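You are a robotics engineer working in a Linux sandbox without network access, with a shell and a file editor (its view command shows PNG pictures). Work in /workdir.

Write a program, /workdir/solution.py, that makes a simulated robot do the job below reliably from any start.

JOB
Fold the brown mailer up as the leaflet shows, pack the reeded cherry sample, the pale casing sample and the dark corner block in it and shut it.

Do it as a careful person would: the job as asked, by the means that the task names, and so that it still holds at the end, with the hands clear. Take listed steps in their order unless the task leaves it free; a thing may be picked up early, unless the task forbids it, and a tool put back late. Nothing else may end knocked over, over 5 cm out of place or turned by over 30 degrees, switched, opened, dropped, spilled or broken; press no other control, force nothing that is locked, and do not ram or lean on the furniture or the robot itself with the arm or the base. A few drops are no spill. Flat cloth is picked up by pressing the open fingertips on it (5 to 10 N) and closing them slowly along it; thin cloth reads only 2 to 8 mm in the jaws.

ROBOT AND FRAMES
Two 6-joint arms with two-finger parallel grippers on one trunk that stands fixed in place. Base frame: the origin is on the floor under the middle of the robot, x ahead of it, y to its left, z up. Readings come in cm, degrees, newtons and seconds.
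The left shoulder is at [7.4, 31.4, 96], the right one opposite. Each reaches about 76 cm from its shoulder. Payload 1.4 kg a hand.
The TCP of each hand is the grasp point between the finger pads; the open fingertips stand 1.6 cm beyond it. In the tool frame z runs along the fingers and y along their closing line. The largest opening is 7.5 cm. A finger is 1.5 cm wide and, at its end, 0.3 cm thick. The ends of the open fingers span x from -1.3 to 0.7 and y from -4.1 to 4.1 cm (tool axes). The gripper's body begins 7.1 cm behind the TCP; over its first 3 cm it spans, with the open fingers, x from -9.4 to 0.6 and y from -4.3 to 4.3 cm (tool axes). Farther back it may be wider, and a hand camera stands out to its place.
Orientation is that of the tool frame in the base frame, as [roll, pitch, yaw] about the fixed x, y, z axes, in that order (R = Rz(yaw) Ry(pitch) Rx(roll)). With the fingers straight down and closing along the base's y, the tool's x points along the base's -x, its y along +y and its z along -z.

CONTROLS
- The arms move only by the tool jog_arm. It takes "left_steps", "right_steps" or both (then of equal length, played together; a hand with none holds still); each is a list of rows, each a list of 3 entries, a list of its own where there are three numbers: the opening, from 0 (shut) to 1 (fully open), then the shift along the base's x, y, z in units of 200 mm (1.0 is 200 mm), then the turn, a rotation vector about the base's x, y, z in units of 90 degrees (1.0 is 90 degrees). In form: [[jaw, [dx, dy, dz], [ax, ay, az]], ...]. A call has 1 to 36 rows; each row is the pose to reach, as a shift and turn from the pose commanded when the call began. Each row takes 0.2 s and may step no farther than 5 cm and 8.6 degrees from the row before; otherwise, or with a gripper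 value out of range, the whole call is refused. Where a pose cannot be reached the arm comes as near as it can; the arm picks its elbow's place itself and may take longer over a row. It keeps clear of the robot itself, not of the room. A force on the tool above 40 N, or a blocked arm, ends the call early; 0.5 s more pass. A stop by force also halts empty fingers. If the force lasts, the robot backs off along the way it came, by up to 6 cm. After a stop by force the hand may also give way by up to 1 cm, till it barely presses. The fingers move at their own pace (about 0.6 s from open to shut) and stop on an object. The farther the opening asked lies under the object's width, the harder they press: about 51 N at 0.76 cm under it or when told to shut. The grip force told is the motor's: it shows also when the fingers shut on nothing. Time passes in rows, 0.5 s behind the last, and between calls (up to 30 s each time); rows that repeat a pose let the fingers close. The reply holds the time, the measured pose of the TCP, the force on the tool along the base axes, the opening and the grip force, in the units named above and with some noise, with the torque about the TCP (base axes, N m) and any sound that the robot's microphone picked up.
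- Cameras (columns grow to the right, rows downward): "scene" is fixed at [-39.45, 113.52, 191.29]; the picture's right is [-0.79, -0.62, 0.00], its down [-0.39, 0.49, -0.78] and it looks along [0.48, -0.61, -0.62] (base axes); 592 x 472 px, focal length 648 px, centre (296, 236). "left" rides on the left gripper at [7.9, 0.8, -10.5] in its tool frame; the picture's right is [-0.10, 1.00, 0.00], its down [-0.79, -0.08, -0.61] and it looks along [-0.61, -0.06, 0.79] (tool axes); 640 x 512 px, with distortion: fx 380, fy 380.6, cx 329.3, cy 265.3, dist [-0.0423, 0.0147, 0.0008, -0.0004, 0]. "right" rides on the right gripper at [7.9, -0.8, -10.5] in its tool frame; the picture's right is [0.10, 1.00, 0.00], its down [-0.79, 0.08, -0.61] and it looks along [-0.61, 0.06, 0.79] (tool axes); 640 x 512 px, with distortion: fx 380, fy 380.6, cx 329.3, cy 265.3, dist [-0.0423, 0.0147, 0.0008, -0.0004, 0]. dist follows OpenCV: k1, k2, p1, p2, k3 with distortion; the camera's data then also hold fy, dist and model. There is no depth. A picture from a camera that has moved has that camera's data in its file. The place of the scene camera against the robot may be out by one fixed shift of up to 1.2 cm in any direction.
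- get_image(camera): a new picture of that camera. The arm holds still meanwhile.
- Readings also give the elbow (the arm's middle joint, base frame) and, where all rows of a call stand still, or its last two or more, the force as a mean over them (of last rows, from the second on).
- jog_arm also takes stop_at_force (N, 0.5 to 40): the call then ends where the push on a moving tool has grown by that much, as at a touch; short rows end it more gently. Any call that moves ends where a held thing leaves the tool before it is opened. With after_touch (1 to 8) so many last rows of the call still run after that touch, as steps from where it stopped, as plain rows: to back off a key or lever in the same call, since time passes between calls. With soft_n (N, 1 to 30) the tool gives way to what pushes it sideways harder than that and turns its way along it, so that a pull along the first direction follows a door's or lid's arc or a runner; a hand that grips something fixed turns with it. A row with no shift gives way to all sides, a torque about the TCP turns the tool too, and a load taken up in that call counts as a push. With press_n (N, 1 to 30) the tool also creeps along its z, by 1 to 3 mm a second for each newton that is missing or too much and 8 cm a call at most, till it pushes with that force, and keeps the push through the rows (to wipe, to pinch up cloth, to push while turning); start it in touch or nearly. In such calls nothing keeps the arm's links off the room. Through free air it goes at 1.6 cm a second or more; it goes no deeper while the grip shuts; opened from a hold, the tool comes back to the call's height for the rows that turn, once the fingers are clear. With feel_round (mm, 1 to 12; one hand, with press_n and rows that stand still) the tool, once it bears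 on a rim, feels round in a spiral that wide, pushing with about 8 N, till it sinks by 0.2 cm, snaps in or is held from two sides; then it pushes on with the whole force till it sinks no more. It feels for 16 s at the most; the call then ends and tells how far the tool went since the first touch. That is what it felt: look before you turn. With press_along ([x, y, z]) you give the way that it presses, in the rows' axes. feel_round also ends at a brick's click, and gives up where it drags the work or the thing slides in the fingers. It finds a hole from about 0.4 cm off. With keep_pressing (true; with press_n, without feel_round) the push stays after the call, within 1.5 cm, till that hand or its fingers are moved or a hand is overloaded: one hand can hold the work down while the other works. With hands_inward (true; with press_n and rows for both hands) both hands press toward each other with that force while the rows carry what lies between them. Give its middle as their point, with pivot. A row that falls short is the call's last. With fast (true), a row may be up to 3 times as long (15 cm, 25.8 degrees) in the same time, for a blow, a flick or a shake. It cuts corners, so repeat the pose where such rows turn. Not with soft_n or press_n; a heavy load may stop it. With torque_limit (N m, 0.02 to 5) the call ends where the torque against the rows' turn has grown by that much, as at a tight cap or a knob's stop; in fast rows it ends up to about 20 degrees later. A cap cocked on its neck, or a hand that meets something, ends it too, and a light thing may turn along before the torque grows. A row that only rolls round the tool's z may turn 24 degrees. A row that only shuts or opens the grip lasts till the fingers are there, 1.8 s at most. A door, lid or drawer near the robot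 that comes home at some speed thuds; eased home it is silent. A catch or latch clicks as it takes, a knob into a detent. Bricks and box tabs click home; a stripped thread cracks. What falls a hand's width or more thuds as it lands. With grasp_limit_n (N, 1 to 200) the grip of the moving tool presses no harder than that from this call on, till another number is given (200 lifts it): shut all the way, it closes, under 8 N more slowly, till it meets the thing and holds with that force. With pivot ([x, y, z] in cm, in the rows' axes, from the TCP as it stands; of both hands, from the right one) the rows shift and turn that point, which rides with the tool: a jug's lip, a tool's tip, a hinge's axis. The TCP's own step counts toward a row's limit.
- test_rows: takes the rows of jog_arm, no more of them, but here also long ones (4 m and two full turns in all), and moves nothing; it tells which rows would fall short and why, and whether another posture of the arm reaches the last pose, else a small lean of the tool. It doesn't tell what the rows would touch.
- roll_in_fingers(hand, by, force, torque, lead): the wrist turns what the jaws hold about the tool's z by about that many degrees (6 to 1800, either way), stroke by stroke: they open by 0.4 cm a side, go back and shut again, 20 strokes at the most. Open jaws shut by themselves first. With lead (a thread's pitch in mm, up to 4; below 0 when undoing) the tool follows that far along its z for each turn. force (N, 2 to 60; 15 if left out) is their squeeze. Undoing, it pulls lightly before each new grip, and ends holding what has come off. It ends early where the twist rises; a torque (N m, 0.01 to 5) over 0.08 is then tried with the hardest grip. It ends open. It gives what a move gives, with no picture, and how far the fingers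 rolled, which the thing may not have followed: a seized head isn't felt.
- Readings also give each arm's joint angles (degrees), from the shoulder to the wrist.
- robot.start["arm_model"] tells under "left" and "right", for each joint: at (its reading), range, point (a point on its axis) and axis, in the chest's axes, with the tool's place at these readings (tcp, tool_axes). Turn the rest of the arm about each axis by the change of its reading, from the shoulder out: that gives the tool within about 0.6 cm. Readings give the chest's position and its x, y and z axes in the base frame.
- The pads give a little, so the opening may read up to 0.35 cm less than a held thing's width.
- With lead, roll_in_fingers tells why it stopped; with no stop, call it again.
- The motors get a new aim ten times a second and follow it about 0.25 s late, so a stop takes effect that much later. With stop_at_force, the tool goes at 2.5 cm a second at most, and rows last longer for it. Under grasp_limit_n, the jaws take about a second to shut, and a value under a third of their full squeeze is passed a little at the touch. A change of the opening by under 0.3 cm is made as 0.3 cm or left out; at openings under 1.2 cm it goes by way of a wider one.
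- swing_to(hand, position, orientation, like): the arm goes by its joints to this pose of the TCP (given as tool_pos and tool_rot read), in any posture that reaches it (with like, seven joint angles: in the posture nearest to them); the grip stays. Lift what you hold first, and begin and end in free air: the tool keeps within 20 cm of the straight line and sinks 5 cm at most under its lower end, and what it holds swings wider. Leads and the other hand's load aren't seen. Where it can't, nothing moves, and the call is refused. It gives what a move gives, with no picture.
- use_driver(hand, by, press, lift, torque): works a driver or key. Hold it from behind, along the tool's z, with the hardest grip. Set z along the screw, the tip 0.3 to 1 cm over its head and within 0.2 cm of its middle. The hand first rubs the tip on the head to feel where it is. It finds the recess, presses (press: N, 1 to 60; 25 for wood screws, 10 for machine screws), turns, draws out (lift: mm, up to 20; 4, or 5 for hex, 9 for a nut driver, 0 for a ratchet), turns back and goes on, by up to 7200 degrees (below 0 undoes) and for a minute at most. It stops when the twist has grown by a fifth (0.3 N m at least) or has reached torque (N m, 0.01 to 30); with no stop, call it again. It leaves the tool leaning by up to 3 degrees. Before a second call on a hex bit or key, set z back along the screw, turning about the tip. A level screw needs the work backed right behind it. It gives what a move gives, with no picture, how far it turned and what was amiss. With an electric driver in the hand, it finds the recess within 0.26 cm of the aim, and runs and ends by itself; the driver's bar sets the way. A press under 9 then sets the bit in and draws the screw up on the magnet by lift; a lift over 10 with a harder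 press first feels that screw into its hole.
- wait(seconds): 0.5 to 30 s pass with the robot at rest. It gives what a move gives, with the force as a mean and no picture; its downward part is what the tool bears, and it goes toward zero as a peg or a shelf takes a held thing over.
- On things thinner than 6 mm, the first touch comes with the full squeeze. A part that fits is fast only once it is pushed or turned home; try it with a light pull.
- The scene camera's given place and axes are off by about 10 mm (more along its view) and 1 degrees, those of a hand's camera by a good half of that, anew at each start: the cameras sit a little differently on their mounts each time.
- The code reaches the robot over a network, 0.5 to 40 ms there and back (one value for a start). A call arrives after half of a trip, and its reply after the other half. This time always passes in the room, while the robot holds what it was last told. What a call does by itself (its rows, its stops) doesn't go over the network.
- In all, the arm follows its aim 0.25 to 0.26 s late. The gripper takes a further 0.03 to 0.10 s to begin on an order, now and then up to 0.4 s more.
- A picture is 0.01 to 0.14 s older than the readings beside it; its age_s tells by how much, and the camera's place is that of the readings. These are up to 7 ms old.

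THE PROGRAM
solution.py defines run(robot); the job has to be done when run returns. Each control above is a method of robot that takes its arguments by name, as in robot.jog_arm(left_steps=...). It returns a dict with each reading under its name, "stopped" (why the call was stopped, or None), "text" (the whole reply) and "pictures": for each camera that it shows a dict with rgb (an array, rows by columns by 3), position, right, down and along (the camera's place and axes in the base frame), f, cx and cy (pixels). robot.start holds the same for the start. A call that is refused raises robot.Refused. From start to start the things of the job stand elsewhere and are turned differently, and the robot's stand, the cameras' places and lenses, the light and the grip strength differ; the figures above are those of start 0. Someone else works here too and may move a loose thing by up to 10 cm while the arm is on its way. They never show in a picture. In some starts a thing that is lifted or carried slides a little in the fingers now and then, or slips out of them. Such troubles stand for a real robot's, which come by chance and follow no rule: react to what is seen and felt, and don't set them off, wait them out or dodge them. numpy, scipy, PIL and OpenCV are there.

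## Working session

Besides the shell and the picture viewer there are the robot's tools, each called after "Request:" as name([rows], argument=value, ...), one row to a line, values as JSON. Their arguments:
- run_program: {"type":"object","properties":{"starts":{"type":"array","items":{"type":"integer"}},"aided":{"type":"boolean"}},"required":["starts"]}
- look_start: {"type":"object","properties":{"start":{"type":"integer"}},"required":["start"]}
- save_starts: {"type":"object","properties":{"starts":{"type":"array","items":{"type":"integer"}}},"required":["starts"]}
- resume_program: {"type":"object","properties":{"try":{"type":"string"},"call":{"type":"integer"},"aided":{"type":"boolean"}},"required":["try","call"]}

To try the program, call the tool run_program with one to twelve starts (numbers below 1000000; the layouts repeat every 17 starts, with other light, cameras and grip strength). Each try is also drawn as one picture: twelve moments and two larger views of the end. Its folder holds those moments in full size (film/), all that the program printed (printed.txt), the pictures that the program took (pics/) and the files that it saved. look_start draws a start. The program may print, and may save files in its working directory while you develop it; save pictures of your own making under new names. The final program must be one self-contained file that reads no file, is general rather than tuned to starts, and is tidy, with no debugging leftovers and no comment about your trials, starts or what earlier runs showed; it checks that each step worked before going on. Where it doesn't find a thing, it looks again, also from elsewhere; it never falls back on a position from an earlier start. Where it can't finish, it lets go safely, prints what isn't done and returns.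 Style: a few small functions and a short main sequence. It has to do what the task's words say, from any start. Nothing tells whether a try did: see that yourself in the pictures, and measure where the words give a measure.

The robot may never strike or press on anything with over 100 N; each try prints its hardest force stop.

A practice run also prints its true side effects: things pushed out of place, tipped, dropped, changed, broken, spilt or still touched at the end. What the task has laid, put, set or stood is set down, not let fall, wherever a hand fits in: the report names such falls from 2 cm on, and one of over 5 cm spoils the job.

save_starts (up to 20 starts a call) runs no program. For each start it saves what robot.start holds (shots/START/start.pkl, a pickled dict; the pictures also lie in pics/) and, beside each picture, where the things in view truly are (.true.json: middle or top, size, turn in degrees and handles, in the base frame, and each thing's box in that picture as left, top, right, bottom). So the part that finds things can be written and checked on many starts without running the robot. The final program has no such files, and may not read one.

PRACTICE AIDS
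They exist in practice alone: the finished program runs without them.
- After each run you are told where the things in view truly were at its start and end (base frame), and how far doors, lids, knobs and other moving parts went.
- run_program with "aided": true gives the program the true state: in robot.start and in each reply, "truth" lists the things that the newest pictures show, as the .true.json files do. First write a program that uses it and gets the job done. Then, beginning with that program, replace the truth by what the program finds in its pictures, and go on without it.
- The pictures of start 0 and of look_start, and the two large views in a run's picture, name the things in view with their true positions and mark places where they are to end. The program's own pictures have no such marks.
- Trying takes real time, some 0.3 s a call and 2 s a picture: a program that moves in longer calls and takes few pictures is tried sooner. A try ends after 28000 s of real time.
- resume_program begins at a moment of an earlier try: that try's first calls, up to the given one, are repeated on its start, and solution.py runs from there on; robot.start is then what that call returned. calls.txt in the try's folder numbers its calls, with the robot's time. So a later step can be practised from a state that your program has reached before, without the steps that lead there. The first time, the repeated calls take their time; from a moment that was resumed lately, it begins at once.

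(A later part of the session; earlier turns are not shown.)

Request:
resume_program(try="033_start16", call=17, aided=true)

```text
start 16: the program ran to its end; ended at 232 s after 96 calls; force stops 0; side effects: sample box front is still touched; picture: runs/059_start16/film.png
truly, at the start (base frame, cm): brown mailer middle [41.6, -4.5, 74.1], turned -86.0 degrees; reeded cherry sample middle [33.2, 26.8, 74.9], turned 104.0 degrees; brown mailer inside top [42.0, -4.5, 74.3], turned -86.0 degrees; pale casing sample middle [57.8, 17.8, 74.9], turned -105.0 degrees; dark corner block middle [48.6, -40.5, 74.9], turned -137.0 degrees; brown mailer right front ear middle [33.8, -17.1, 74.1], turned to -0.0 degrees (shut 90.0, open 0.0); brown mailer right outer wall middle [42.5, -17.5, 74.1], turned to -0.0 degrees (shut 90.0, open 0.0); brown mailer right wall top middle [42.8, -20.9, 74.1], turned to 0.0 degrees (shut 90.0, open 0.0); brown mailer right inner wall middle [43.1, -24.4, 74.1], turned to 0.0 degrees (shut 90.0, open 0.0); brown mailer front wall middle [32.8, -5.2, 74.1], turned to 0.0 degrees (shut 90.0, open 0.0); brown mailer right back ear middle [51.1, -15.8, 74.1], turned to 0.0 degrees (shut 90.0, open 0.0); brown mailer left front ear middle [32.0, 6.8, 74.1], turned to -0.0 degrees (shut 90.0, open 0.0); brown mailer left inner wall middle [40.1, 15.4, 74.1], turned to 0.0 degrees (shut 90.0, open 0.0); brown mailer left wall top middle [40.3, 11.9, 74.1], turned to 0.0 degrees (shut 90.0, open 0.0); brown mailer left outer wall middle [40.6, 8.5, 74.1], turned to -0.0 degrees (shut 90.0, open 0.0); brown mailer back wall middle [50.4, -3.8, 74.1], turned to -0.0 degrees (shut 90.0, open 0.0)
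truly, at the end (base frame, cm): brown mailer middle [43.1, -0.4, 74.2], turned -89.0 degrees; reeded cherry sample middle [32.8, 28.0, 74.9], turned 115.0 degrees; brown mailer inside top [43.5, -0.4, 74.3], turned -89.0 degrees; pale casing sample middle [57.6, 20.7, 74.9], turned -109.0 degrees; dark corner block middle [48.6, -40.5, 74.9], turned -137.0 degrees; brown mailer left front ear middle [37.1, 11.5, 77.2], turned to 0.1 degrees (shut 90.0, open 0.0); brown mailer front wall middle [37.4, -0.5, 77.3], turned to 89.9 degrees (shut 90.0, open 0.0); brown mailer right inner wall middle [43.4, -17.2, 77.9], turned to 1.0 degrees (shut 90.0, open 0.0); brown mailer right front ear middle [40.1, -9.8, 77.2], turned to 92.7 degrees (shut 90.0, open 0.0); brown mailer left outer wall middle [42.8, 12.6, 74.3], turned to 0.7 degrees (shut 90.0, open 0.0); brown mailer right back ear middle [48.1, -9.8, 78.0], turned to 89.2 degrees (shut 90.0, open 0.0); brown mailer right outer wall middle [43.4, -13.4, 74.2], turned to 0.2 degrees (shut 90.0, open 0.0); brown mailer right wall top middle [43.4, -16.6, 74.5], turned to 79.1 degrees (shut 90.0, open 0.0); brown mailer left wall top middle [42.7, 16.1, 74.3], turned to 1.2 degrees (shut 90.0, open 0.0); brown mailer right lid wing middle [54.4, -11.2, 84.7], turned to 0.2 degrees (shut 90.0, open 0.0); brown mailer left back ear middle [49.8, 11.8, 76.9], turned to 0.2 degrees (shut 90.0, open 0.0)
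truly, parts that move: brown mailer right front ear turns from 90 (shut) to 0 (open) degrees: -0 at the start, -0 to 155.2 on the way, 92.7 at the end; brown mailer right outer wall turns from 90 (shut) to 0 (open) degrees: -0 at the start, -1.1 to 2.6 on the way, 0.2 at the end; brown mailer right wall top turns from 90 (shut) to 0 (open) degrees: 0 at the start, 0 to 137.1 on the way, 79.1 at the end; brown mailer right inner wall turns from 90 (shut) to 0 (open) degrees: 0 at the start, 0 to 14.1 on the way, 1 at the end; brown mailer front wall turns from 90 (shut) to 0 (open) degrees: 0 at the start, -1.9 to 90 on the way, 89.9 at the end; brown mailer right back ear turns from 90 (shut) to 0 (open) degrees: 0 at the start, 0 to 154.4 on the way, 89.2 at the end; brown mailer left front ear turns from 90 (shut) to 0 (open) degrees: -0 at the start, -0 to 0.1 on the way, 0.1 at the end; brown mailer left inner wall turns from 90 (shut) to 0 (open) degrees: 0 at the start, 0 to 0 on the way, -0 at the end
3 box[41.6, -19.0, 78.1] y0 t141
#40 held r [ 8.6 -2.   3.9] e [-1.  -0.   0.2] F [ 0 -2 15] bw=138 fw=-2 low=-2 l=3 box[41.6, -19.0, 78.1] y0 t141
#45 back r [-13.   -1.7   6.2] e [-0.1  0.2  0.4] F [0 3 8] bw=81 low=-2 box[42.1, 2.8, 79.8] y-1 t81
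#47 free r [21.6 -4.1 25.2] e [-0.4 -0.1 -0.8] F [-1 -4 -3] bw=74 box[42.1, 2.1, 79.6] y0 t75
CHECK ell 48 bw=74 box[42.1, 2.1, 79.6] y0 t75
#50 pinch l [ 3.1 -5.1 14.4] e [-0.1 -0.1 -0. ] F [0 0 1] bw=80 box[42.1, 2.8, 79.8] y-1 t81
0.2
  near left 0.15 [ 60.  59.  42.  84. 125.  55.]
#51 down l [-5.7 -5.1  3.5] e [-0.  -0.1  0.2] F [-3  1  2] bw=68 fw=87 box[42.0, -1.6, 74.3] y-1 t1
#54 turned l [ 4.8 -5.4  3.2] e [-0.2  0.2 -0.2] F [ 0 -1  2] bw=68 fw=88 box[43.5, -0.8, 74.3] y-89 t1
CHECK o2 55 bw=68 fw=88 box[43.5, -0.8, 74.3] y-89 t1
#59 75 r [10.9  2.6  2.9] e [-0.1  0.1  0.1] F [2 3 2] bw=91 fw=90 rbe=66 box[42.8, -0.8, 74.2] y-90 t0
#63 120 r [7.8 2.4 2.5] e [-0.1 -0.   0. ] F [ 1 -1  2] bw=73 fw=90 rbe=122 box[42.8, -0.8, 74.2] y-90 t0
#68 150 r [6.4 3.9 2.3] e [0.1 0.2 0.1] F [-1  0  2] bw=62 fw=90 rbe=152 box[42.8, -0.8, 74.2] y-90 t0
#71 held r [6.4 3.8 2.2] e [0.2 0.2 0. ] F [ 1 -1  3] bw=62 fw=90 rbe=151 box[42.8, -0.8, 74.2] y-90 t0
#75 ear r [12.5  4.3 10.6] e [ 0.1 -0.  -0.1] F [-1 -4 -1] bw=62 fw=90 rbe=89 box[42.8, -0.8, 74.2] y-90 t0
CHECK bear 76 bw=62 fw=90 rbe=89 box[42.8, -0.8, 74.2] y-90 t0
#81 50 r [19.5 -0.1  2.8] e [ 0.3 -0.1 -0.6] F [ 2  3 -4] bw=62 fw=89 rbe=89 riw=14 row=3 rwt=25 box[43.1, -0.5, 74.2] y-89 t1
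#88 held r [12.5  0.   2.6] e [0.1 0.  0.1] F [ 1 -1  0] bw=63 fw=90 rbe=89 riw=8 rwt=137 box[43.0, -0.4, 74.2] y-89 t0
#92 strip r [21.8 -0.2 10. ] e [-0.2 -0.2 -0. ] F [ 0  2 -3] bw=63 fw=90 rbe=89 rwt=81 box[43.0, -0.4, 74.2] y-89 t0
CHECK pre 93 bw=63 fw=90 rbe=89 rwt=81 box[43.0, -0.4, 74.2] y-89 t0
#99 75 r [10.9 -1.8  3.1] e [-0.1  0.1  0.1] F [ 0  1 -3] bw=63 fw=90 rbe=89 rfe=74 rwt=81 box[43.1, -0.4, 74.2] y-89 t0
#101 120 r [ 8.1 -2.1  2.9] e [ 0.2 -0.2 -0.1] F [ 3 -5  4] bw=63 fw=90 rbe=89 rfe=117 rwt=84 box[43.1, -0.4, 74.2] y-89 t0
#105 150 r [ 6.4 -3.3  2.9] e [ 0.1 -0.2 -0.1] F [ 2  0 -1] bw=63 fw=90 rbe=89 rfe=155 rwt=81 box[43.1, -0.4, 74.2] y-89 t0
#108 held r [ 6.3 -3.3  3. ] e [-0.  -0.1 -0. ] F [ 2  0 -1] bw=63 fw=90 rbe=89 rfe=155 rwt=81 box[43.1, -0.4, 74.2] y-89 t0
#112 ear r [12.4 -1.7  9.9] e [-0.1 -0.1 -0.1] F [ 0  0 -2] fw=90 rbe=89 rfe=93 rwt=79 box[43.1, -0.4, 74.2] y-89 t0
CHECK ears 113 fw=90 rbe=89 rfe=93 rwt=79 box[43.1, -0.4, 74.2] y-89 t0
```

```bash
cd /workdir; ls; ls runs | tail -5
```

```text
dev
pics
runs
shots
solution.py
start0
tmp
055_start16
056_start16
057_start16
058_start16
059_start16
```

```bash
cd /workdir; cat dev/lib.py; cat dev/c2.py
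```

```text
import numpy as np, cv2, pickle, json
from scipy.spatial.transform import Rotation as Ro
np.set_printoptions(precision=2,suppress=True,linewidth=200)
A=np.array
def unit(v): v=np.asarray(v,float); return v/np.linalg.norm(v)
def rot(axis,deg): return Ro.from_rotvec(unit(axis)*np.radians(deg)).as_matrix()
def pose(p=(0,0,0),R=np.eye(3)):
    T=np.eye(4);T[:3,:3]=R;T[:3,3]=p;return T
inv=np.linalg.inv
def app(T,p): return np.asarray(p,float)@T[:3,:3].T+T[:3,3]
def rvec(R): return np.degrees(Ro.from_matrix(R).as_rotvec())
def axes(z,x=None,y=None):
    z=unit(z)
    if x is not None:
        y=unit(np.cross(z,x))
    else:
        y=A(y,float);y=unit(y-z*(y@z))
    return np.column_stack([np.cross(y,z),y,z])
DOWN=axes([0,0,-1],y=[0,1,0])
def blend(a,b,s):
    return pose(a[:3,3]+(b[:3,3]-a[:3,3])*s,Ro.from_rotvec(np.radians(rvec(b[:3,:3]@a[:3,:3].T))*s).as_matrix()@a[:3,:3])
# kinematics (base frame) at q=[0,0,90,0,90,0]
Q0=A([0,0,90,0,90,0.])
LO=A([-148,-88,2,-88,2,-118.]);HI=A([173,118,175,88,178,118.])
def chain(h):
    s=1 if h=='left' else -1
    P=A([[6,30*s,91.91],[8,30*s,96],[8,30*s,122.4],[32.5,30*s,128.4],[39.9,30*s,132.35],[43.43,30*s,128.4]])
    X=A([[0,0,-s],[0,1,0],[0,1,0],[0,1,0],[0,0,s],[-s,0,0]],float)
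    return P,X,pose([56.53,30*s,124.0],A([[0,0,1],[0,1,0],[-1,0,0.]]))
def rodr(a,t):
    K=A([[0,-a[2],a[1]],[a[2],0,-a[0]],[-a[1],a[0],0]]);return np.eye(3)+np.sin(t)*K+(1-np.cos(t))*K@K
def fk(h,q,full=False):
    P,X,T0=chain(h);T=np.eye(4);Ps=[];Xs=[];Ts=[]
    for p,a,v in zip(P,X,np.radians(q-Q0)):
        Ps.append(app(T,p));Xs.append(T[:3,:3]@a);r=rodr(a,v);T=T@pose(p-r@p,r);Ts.append(T)
    return (T@T0,A(Ps),A(Xs),Ts) if full else T@T0
def ik(h,T,q=None,it=60):
    s=1 if h=='left' else -1
    if q is None:
        az=np.degrees(np.arctan2(T[1,3]-30*s,T[0,3]-6));q=A([-s*az,40,90,45,90,0.])
    q=A(q,float)
    for i in range(it):
        C,P,X,_=fk(h,q,True);e=np.r_[T[:3,3]-C[:3,3],20*np.radians(rvec(T[:3,:3]@C[:3,:3].T))]
        if np.abs(e).max()<.01: break
        J=np.vstack([np.cross(X,C[:3,3]-P).T,20*X.T]);d=np.degrees(J.T@np.linalg.solve(J@J.T+.5*np.eye(6),e))
        q=np.clip(q+d*min(1,25/np.abs(d).max()),LO,HI)
    return q,np.linalg.norm(e)
H=('left','right')
class Bot:
    def __init__(s,robot):
        s.r=robot;s.meas={};s.cmd={};s.jaw={};s.st={};s.log=[];s.n=0;s.truth={}
        s.take(robot.start)
        for h in H:
            if h in s.meas: s.cmd[h]=s.meas[h].copy();s.jaw[h]=min(1,s.st[h+'_opening']/7.5)
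    def take(s,r):
        s.last=r
        for k,v in r.items():
            if k not in('pictures','truth','text'): s.st[k]=v
        for h in H:
            if h+'_tool_pos' in r: s.meas[h]=pose(r[h+'_tool_pos'],Ro.from_euler('xyz',r[h+'_tool_rot'],degrees=True).as_matrix())
        for t in r.get('truth',[]): s.truth[t['name'].replace('brown mailer ','')]=t
        s.log.append(dict(n=s.n,st=dict(s.st),meas=dict(s.meas),cmd=dict(s.cmd),truth=r.get('truth')));s.n+=1
        return r
    def save(s): pickle.dump(s.log,open('log.pkl','wb'))
    def q(s,h): return np.delete(A(s.st[h+'_joint angles']),2)
    def look(s,c):
        r=s.take(s.r.get_image(camera=c));return r['pictures'][c]
    def play(s,paths,**kw):
        n=max(len(p) for p in paths.values())
        paths={h:list(p)+[p[-1]]*(n-len(p)) for h,p in paths.items()}
        for i in range(0,n,36):
            a={}
            for h,p in paths.items():
                c=s.cmd[h]
                a[h+'_steps']=[[float(j),((T[:3,3]-c[:3,3])/20).tolist(),(rvec(T[:3,:3]@c[:3,:3].T)/90).tolist()] for T,j in p[i:i+36]]
                s.cmd[h],s.jaw[h]=p[i:i+36][-1]
            r=s.take(s.r.jog_arm(**a,**kw))
            if r['stopped']:
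                print('STOP',s.n-1,r['stopped'])
                for h in paths: s.cmd[h]=s.meas[h].copy()
                return r
        return r
    def rows(s,h,Ts,jaw=None,step=3,turn=8,hold=0):
        out=[];a=s.cmd[h];j=s.jaw[h] if jaw is None else jaw
        for b in Ts:
            n=int(max(1,np.ceil(np.linalg.norm(b[:3,3]-a[:3,3])/step),np.ceil(np.linalg.norm(rvec(b[:3,:3]@a[:3,:3].T))/turn)))
            out+=[(blend(a,b,(k+1)/n),j) for k in range(n)];a=b
        return out+[out[-1]]*hold
    def go(s,h,*Ts,jaw=None,step=3,turn=8,hold=0,**kw):
        return s.play({h:s.rows(h,Ts,jaw,step,turn,hold)},**kw)
    def both(s,L,R,jl=None,jr=None,step=3,turn=8,hold=0,**kw):
        return s.play({'left':s.rows('left',L,jl,step,turn,hold),'right':s.rows('right',R,jr,step,turn,hold)},**kw)
    def grip(s,h,j,**kw): return s.play({h:[(s.cmd[h],j)]*2},**kw)
    def show(s,h,tag=''):
        d=s.meas[h][:3,3]-s.cmd[h][:3,3]
        print(f'#{s.n-1}',tag,h,'pos',s.meas[h][:3,3],'err',d,rvec(s.meas[h][:3,:3]@s.cmd[h][:3,:3].T),'F',s.st[h+'_force'],'open',s.st[h+'_opening'])
    def box(s):
        t=s.truth['brown mailer'];return pose([*t['centre'][:2],74],rot([0,0,1],t['yaw']))
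    def angles(s): return {k:t['now'] for k,t in s.truth.items() if 'now' in t and abs(t['now'])>.5}
def cam_pose(c): return pose(c['position'],np.column_stack([c['right'],c['down'],c['along']]))
def project(c,P,T=None):
    T=cam_pose(c) if T is None else T
    p=app(inv(T),P);x=p[...,0]/p[...,2];y=p[...,1]/p[...,2]
    k1,k2,p1,p2,k3=c.get('dist',[0]*5);r=x*x+y*y;g=1+r*(k1+r*(k2+r*k3))
    return np.stack([c['f']*(x*g+2*p1*x*y+p2*(r+2*x*x))+c['cx'],c.get('fy',c['f'])*(y*g+p1*(r+2*y*y)+2*p2*x*y)+c['cy']],-1)
def load(path):
    c=json.load(open(path+'.json'));c['rgb']=cv2.imread(path+'.png')[:,:,::-1].copy();return c
CAM={'left':pose([7.93,.79,-10.43],axes([-.609,-.061,.791],y=[-.79,-.08,-.61])),'right':pose([7.9,-.79,-10.58],axes([-.609,.059,.791],y=[-.79,.08,-.61]))}
from lib import *
from collections import namedtuple
import re
TIP=pose([0,0,1.6]);W=A([.2,.75,.45,.35,.35,.35]);KP=A([80,80,80,10,10,10.])
Way=namedtuple('Way','T point push jaw')
SIGN={'left':1,'right':-1};OTHER={'left':'right','right':'left'}
LOW=A([-140,-80,25,-84,6,-114.]);HIGH=A([165,112,168,84,174,114.])
class Trouble(Exception): pass
def tool(tilt=0,lean=0,spin=0,yaw=0):
    """right-hand sense: top tilted outward, leaned toward the robot, camera spun from the robot's side toward the middle"""
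    return rot([0,1,0],tilt)@rot([0,0,1],yaw)@rot([1,0,0],lean)@rot([0,0,1],-spin)@axes([0,0,-1],x=[0,-1,0])
def pad(jaw,x=0): return A([x,-3.75*jaw,0])
class Side:
    def __init__(s,h,box):
        s.h=h;k=round((np.degrees(np.arctan2(box[1,0],box[0,0]))+90)/90);R=box[:3,:3]@rot([0,0,1],-90*k)
        s.m=np.diag([1,-SIGN[h],1,1.]);s.M=pose(box[:3,3],R@np.diag([-SIGN[h],1,1]))
    def __call__(s,p,R,push=(0,0,0),jaw=0,point=(0,0,0)):
        return Way(s.M@pose(p,R)@s.m,s.m[:3,:3]@point,s.M[:3,:3]@push,jaw)
    def of(s,T,point=(0,0,0)): return app(inv(s.M)@T@s.m,point)
class Arm:
    def __init__(s,h,cal):
        s.h=h;s.cal=cal;s.bias=np.zeros(6);s.way=np.zeros(6);s.q=None;s.push=np.zeros(3);s.point=np.zeros(3)
    def tip(s,q=None): return pose(s.cal[12:])@fk(s.h,(s.q if q is None else q)+s.cal[:6])@TIP
    def solve(s,T,q=None,point=(0,0,0)):
        if q is None: q=A([-SIGN[s.h]*np.degrees(np.arctan2(T[1,3]-30*SIGN[s.h],T[0,3]-6)),40,90,45,90,0])
        for i in range(40):
            C,P,X,_=fk(s.h,q+s.cal[:6],True);C=pose(s.cal[12:])@C@TIP@pose(point)
            e=np.r_[T[:3,3]-C[:3,3],5*np.radians(rvec(T[:3,:3]@C[:3,:3].T))]
            J=np.vstack([np.cross(X,C[:3,3]-s.cal[12:]-P).T,5*X.T]);free=np.ones(6)
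            for k in range(3):
                F=J*free;d=np.degrees(np.linalg.solve(F.T@F+.3*np.eye(6),F.T@e));stuck=(q<=LOW)&(d<0)|(q>=HIGH)&(d>0)
                if not stuck.any(): break
                free[stuck]=0
            q=np.clip(q+d*min(1,15/max(1e-9,np.abs(d).max())),LOW,HIGH)
            if np.abs(d).max()<.02: break
        return q,np.linalg.norm(e)
    def row(s,q,d):
        s.way=np.where(np.abs(d)>.04,np.sign(d),s.way);T,P,X,_=fk(s.h,q,True)
        give=np.degrees(np.cross(X,app(T@TIP,s.point)-P)@s.push/100/KP)
        return fk(s.h,np.clip(q+s.bias+s.way*W+give,LO,HI)),s.jaw
    def plan(s,ways,step,turn):
        rows=[];qp=s.q
        for w in ways:
            a=s.tip(s.goal)@pose(w.point);f,j=s.push,s.jaw;s.point=w.point
            n=int(max(1,np.ceil(np.linalg.norm(w.T[:3,3]-a[:3,3])/step),np.ceil(np.linalg.norm(rvec(w.T[:3,:3]@a[:3,:3].T))/turn),np.ceil(np.linalg.norm(w.push-f)/3)))
            for t in np.arange(1,n+1)/n:
                q,e=s.solve(blend(a,w.T,t),s.goal,w.point)
                if e>.15 and t==1: print('  near',s.h,round(e,2),q.round())
                if e>1.5: raise Trouble(f'{s.h} out of reach {q} {w.T[:3,3]}')
                s.push=f+(w.push-f)*t;s.jaw=j+(w.jaw-j)*t;rows.append(s.row(q,q-qp));s.goal=qp=q
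        return rows
    def give(s,f):
        T,P,X,_=fk(s.h,s.q,True);J=np.cross(X,app(T@TIP,s.point)-P).T;return J@(J.T@f/100/KP)
    def miss(s): return s.tip()[:3,3]-s.tip(s.goal)[:3,3]
class Ctl:
    def __init__(s,robot,start=None,resume=None):
        s.r=robot;s.truth={};s.st={};s.n=0;s.log=[]
        if resume:
            s.arm,s.n,s.st,s.keep=pickle.load(open('/workdir/runs/'+resume+'.pkl','rb'));s.n-=1;s.take(robot.start);return
        cal=pickle.load(open('/workdir/dev/cal.pkl','rb'));s.keep={}
        s.arm={h:Arm(h,cal.get((start,h),np.zeros(15))) for h in H};s.take(robot.start);s.n=0
        for h,a in s.arm.items(): a.sent=a.meas;a.goal=a.q.copy();a.jaw=min(1,s.st[h+'_opening']/7.5)
    def check(s,name):
        s.look('scene');pickle.dump((s.arm,s.n,s.st,s.keep),open(name+'.pkl','wb'));print('CHECK',name,s.n,s.angles(),s.where())
    def take(s,r):
        s.n+=1;s.last=r
        for line in r.get('text','').split('\n'):
            if re.search('click|thud|crack|heard|sound|snap',line): print('  SOUND',s.n,line[:120])
        for k,v in r.items():
            if k not in('pictures','truth','text'): s.st[k]=v
        for h,a in s.arm.items():
            if h+'_tool_pos' in r:
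                a.meas=pose(r[h+'_tool_pos'],Ro.from_euler('xyz',r[h+'_tool_rot'],degrees=True).as_matrix())
                a.q=ik(h,a.meas,np.delete(A(r[h+'_joint angles']),2))[0]
        s.fresh={t['name'].replace('brown mailer ',''):t for t in r.get('truth',[])};s.truth.update(s.fresh)
        s.log.append(dict(n=s.n,q={h:a.q for h,a in s.arm.items()},truth=r.get('truth'),st=dict(s.st),cmd={h:(getattr(a,'sent',None),a.way.copy(),a.push.copy()) for h,a in s.arm.items() if h+'_tool_pos' in r}))
        return r
    def save(s): pickle.dump(s.log,open('log.pkl','wb'))
    def look(s,c): return s.take(s.r.get_image(camera=c))['pictures'][c]
    def sync(s,h):
        a=s.arm[h];a.sent=a.meas;a.goal=a.q.copy();a.bias*=0;a.push=np.zeros(3)
    def press(s,h,f,n=15,along=(0,0,-1),**kw):
        r=s.take(s.r.jog_arm(**{h+'_steps':[[s.arm[h].jaw,[0,0,0],[0,0,0]]]*n},press_n=f,press_along=list(along),**kw));s.sync(h);return r
    def wait(s,t): s.take(s.r.wait(seconds=t))
    def send(s,rows,**kw):
        n=max(map(len,rows.values()));rows={h:r+[r[-1]]*(n-len(r)) for h,r in rows.items()}
        out={h:[] for h in rows};prev={h:s.arm[h].sent for h in rows}
        for i in range(n):
            m=max(int(np.ceil(max(1e-3,np.linalg.norm(r[i][0][:3,3]-prev[h][:3,3])/4.8,np.linalg.norm(rvec(r[i][0][:3,:3]@prev[h][:3,:3].T))/8.3))) for h,r in rows.items())
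            for h,r in rows.items(): out[h]+=[(blend(prev[h],r[i][0],(k+1)/m),r[i][1]) for k in range(m)];prev[h]=r[i][0]
        while out[h]:
            a={}
            for h,p in out.items():
                c=s.arm[h].sent;p=p[:36];s.arm[h].sent=p[-1][0]
                a[h+'_steps']=[[float(np.clip(j,0,1)),((T[:3,3]-c[:3,3])/20).tolist(),(rvec(T[:3,:3]@c[:3,:3].T)/90).tolist()] for T,j in p]
            r=s.take(s.r.jog_arm(**a,**kw));bad=r['stopped'] or [(k,r[k]) for k in r if 'out of reach' in k or 'short' in k]
            if bad and 'held thing left' in str(bad):
                k=int(re.search(r'row (\d+)',bad).group(1));print('  left tool',s.n,k)
                for h in out: s.arm[h].sent=s.arm[h].meas
                return s.send({h:p[k-1:] for h,p in out.items()},**kw)
            if bad: raise Trouble(f'call {s.n}: {bad}')
            out={h:p[36:] for h,p in out.items()}
    def see(s,S,tag,cams=('right','left','scene')):
        x={}
        for c in cams: s.look(c);x.update(s.fresh)
        s.fresh=x;s.show(S,tag)
    def move(s,paths,step=2.5,turn=7,tol=None,tries=4,**kw):
        s.send({h:s.arm[h].plan(w,step,turn) for h,w in paths.items()},**kw)
        if tol: s.settle(list(paths),tol,tries)
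    def go(s,h,*ways,**kw): s.move({h:ways},**kw)
    def settle(s,hs,tol,tries=4):
        for i in range(tries):
            rows={}
            for h in hs:
                a=s.arm[h];e=a.goal-a.q
                if np.linalg.norm(a.miss())>tol:
                    e=np.where(np.abs(e)>A([.04,.04,.06,.1,.12,.3]),e,0);d=e*np.where(np.sign(e)==a.way,.6,.1);rows[h]=[]
                    for k in range(2): a.bias=np.clip(a.bias+d/2,-8,8);rows[h].append(a.row(a.goal,e))
            if not rows: return
            s.send(rows)
    def box(s):
        t=s.truth['brown mailer'];return pose([*t['centre'][:2],74],rot([0,0,1],t['yaw']))
    def now(s,k): return s.truth[k]['now']
    def bw(s):
        if 'back wall' in s.fresh: return s.now('back wall')
        for k in('left back ear','right back ear'):
            if k in s.fresh: a=A(s.fresh[k]['axis']);return 90-np.degrees(np.arctan(a[0]/a[2]))
    def where(s): t=s.truth['brown mailer'];return f"box{t['centre']} y{t['yaw']:.0f} t{t['tilt']}"+('' if 'brown mailer' in s.fresh else ' STALE')
    def angles(s): return ' '.join(f"{''.join(w[0] for w in k.split())}={t['now']:.0f}" for k,t in sorted(s.fresh.items()) if 'now' in t and abs(t['now'])>1.5)
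    def show(s,S,tag=''):
        a=s.arm[S.h];R=S.M[:3,:3].T;np.set_printoptions(precision=1)
        print(f'#{s.n}',tag,S.h[0],np.round(S.of(a.tip()@pose(a.point)),1),'e',np.round(R@a.miss(),1),'F',np.round(R@s.st[S.h+'_force']).astype(int),s.angles(),s.where())
def yaw_of(T): return np.degrees(np.arctan2(T[1,0],T[0,0]))
def wrap(a): return (a+180)%360-180
```

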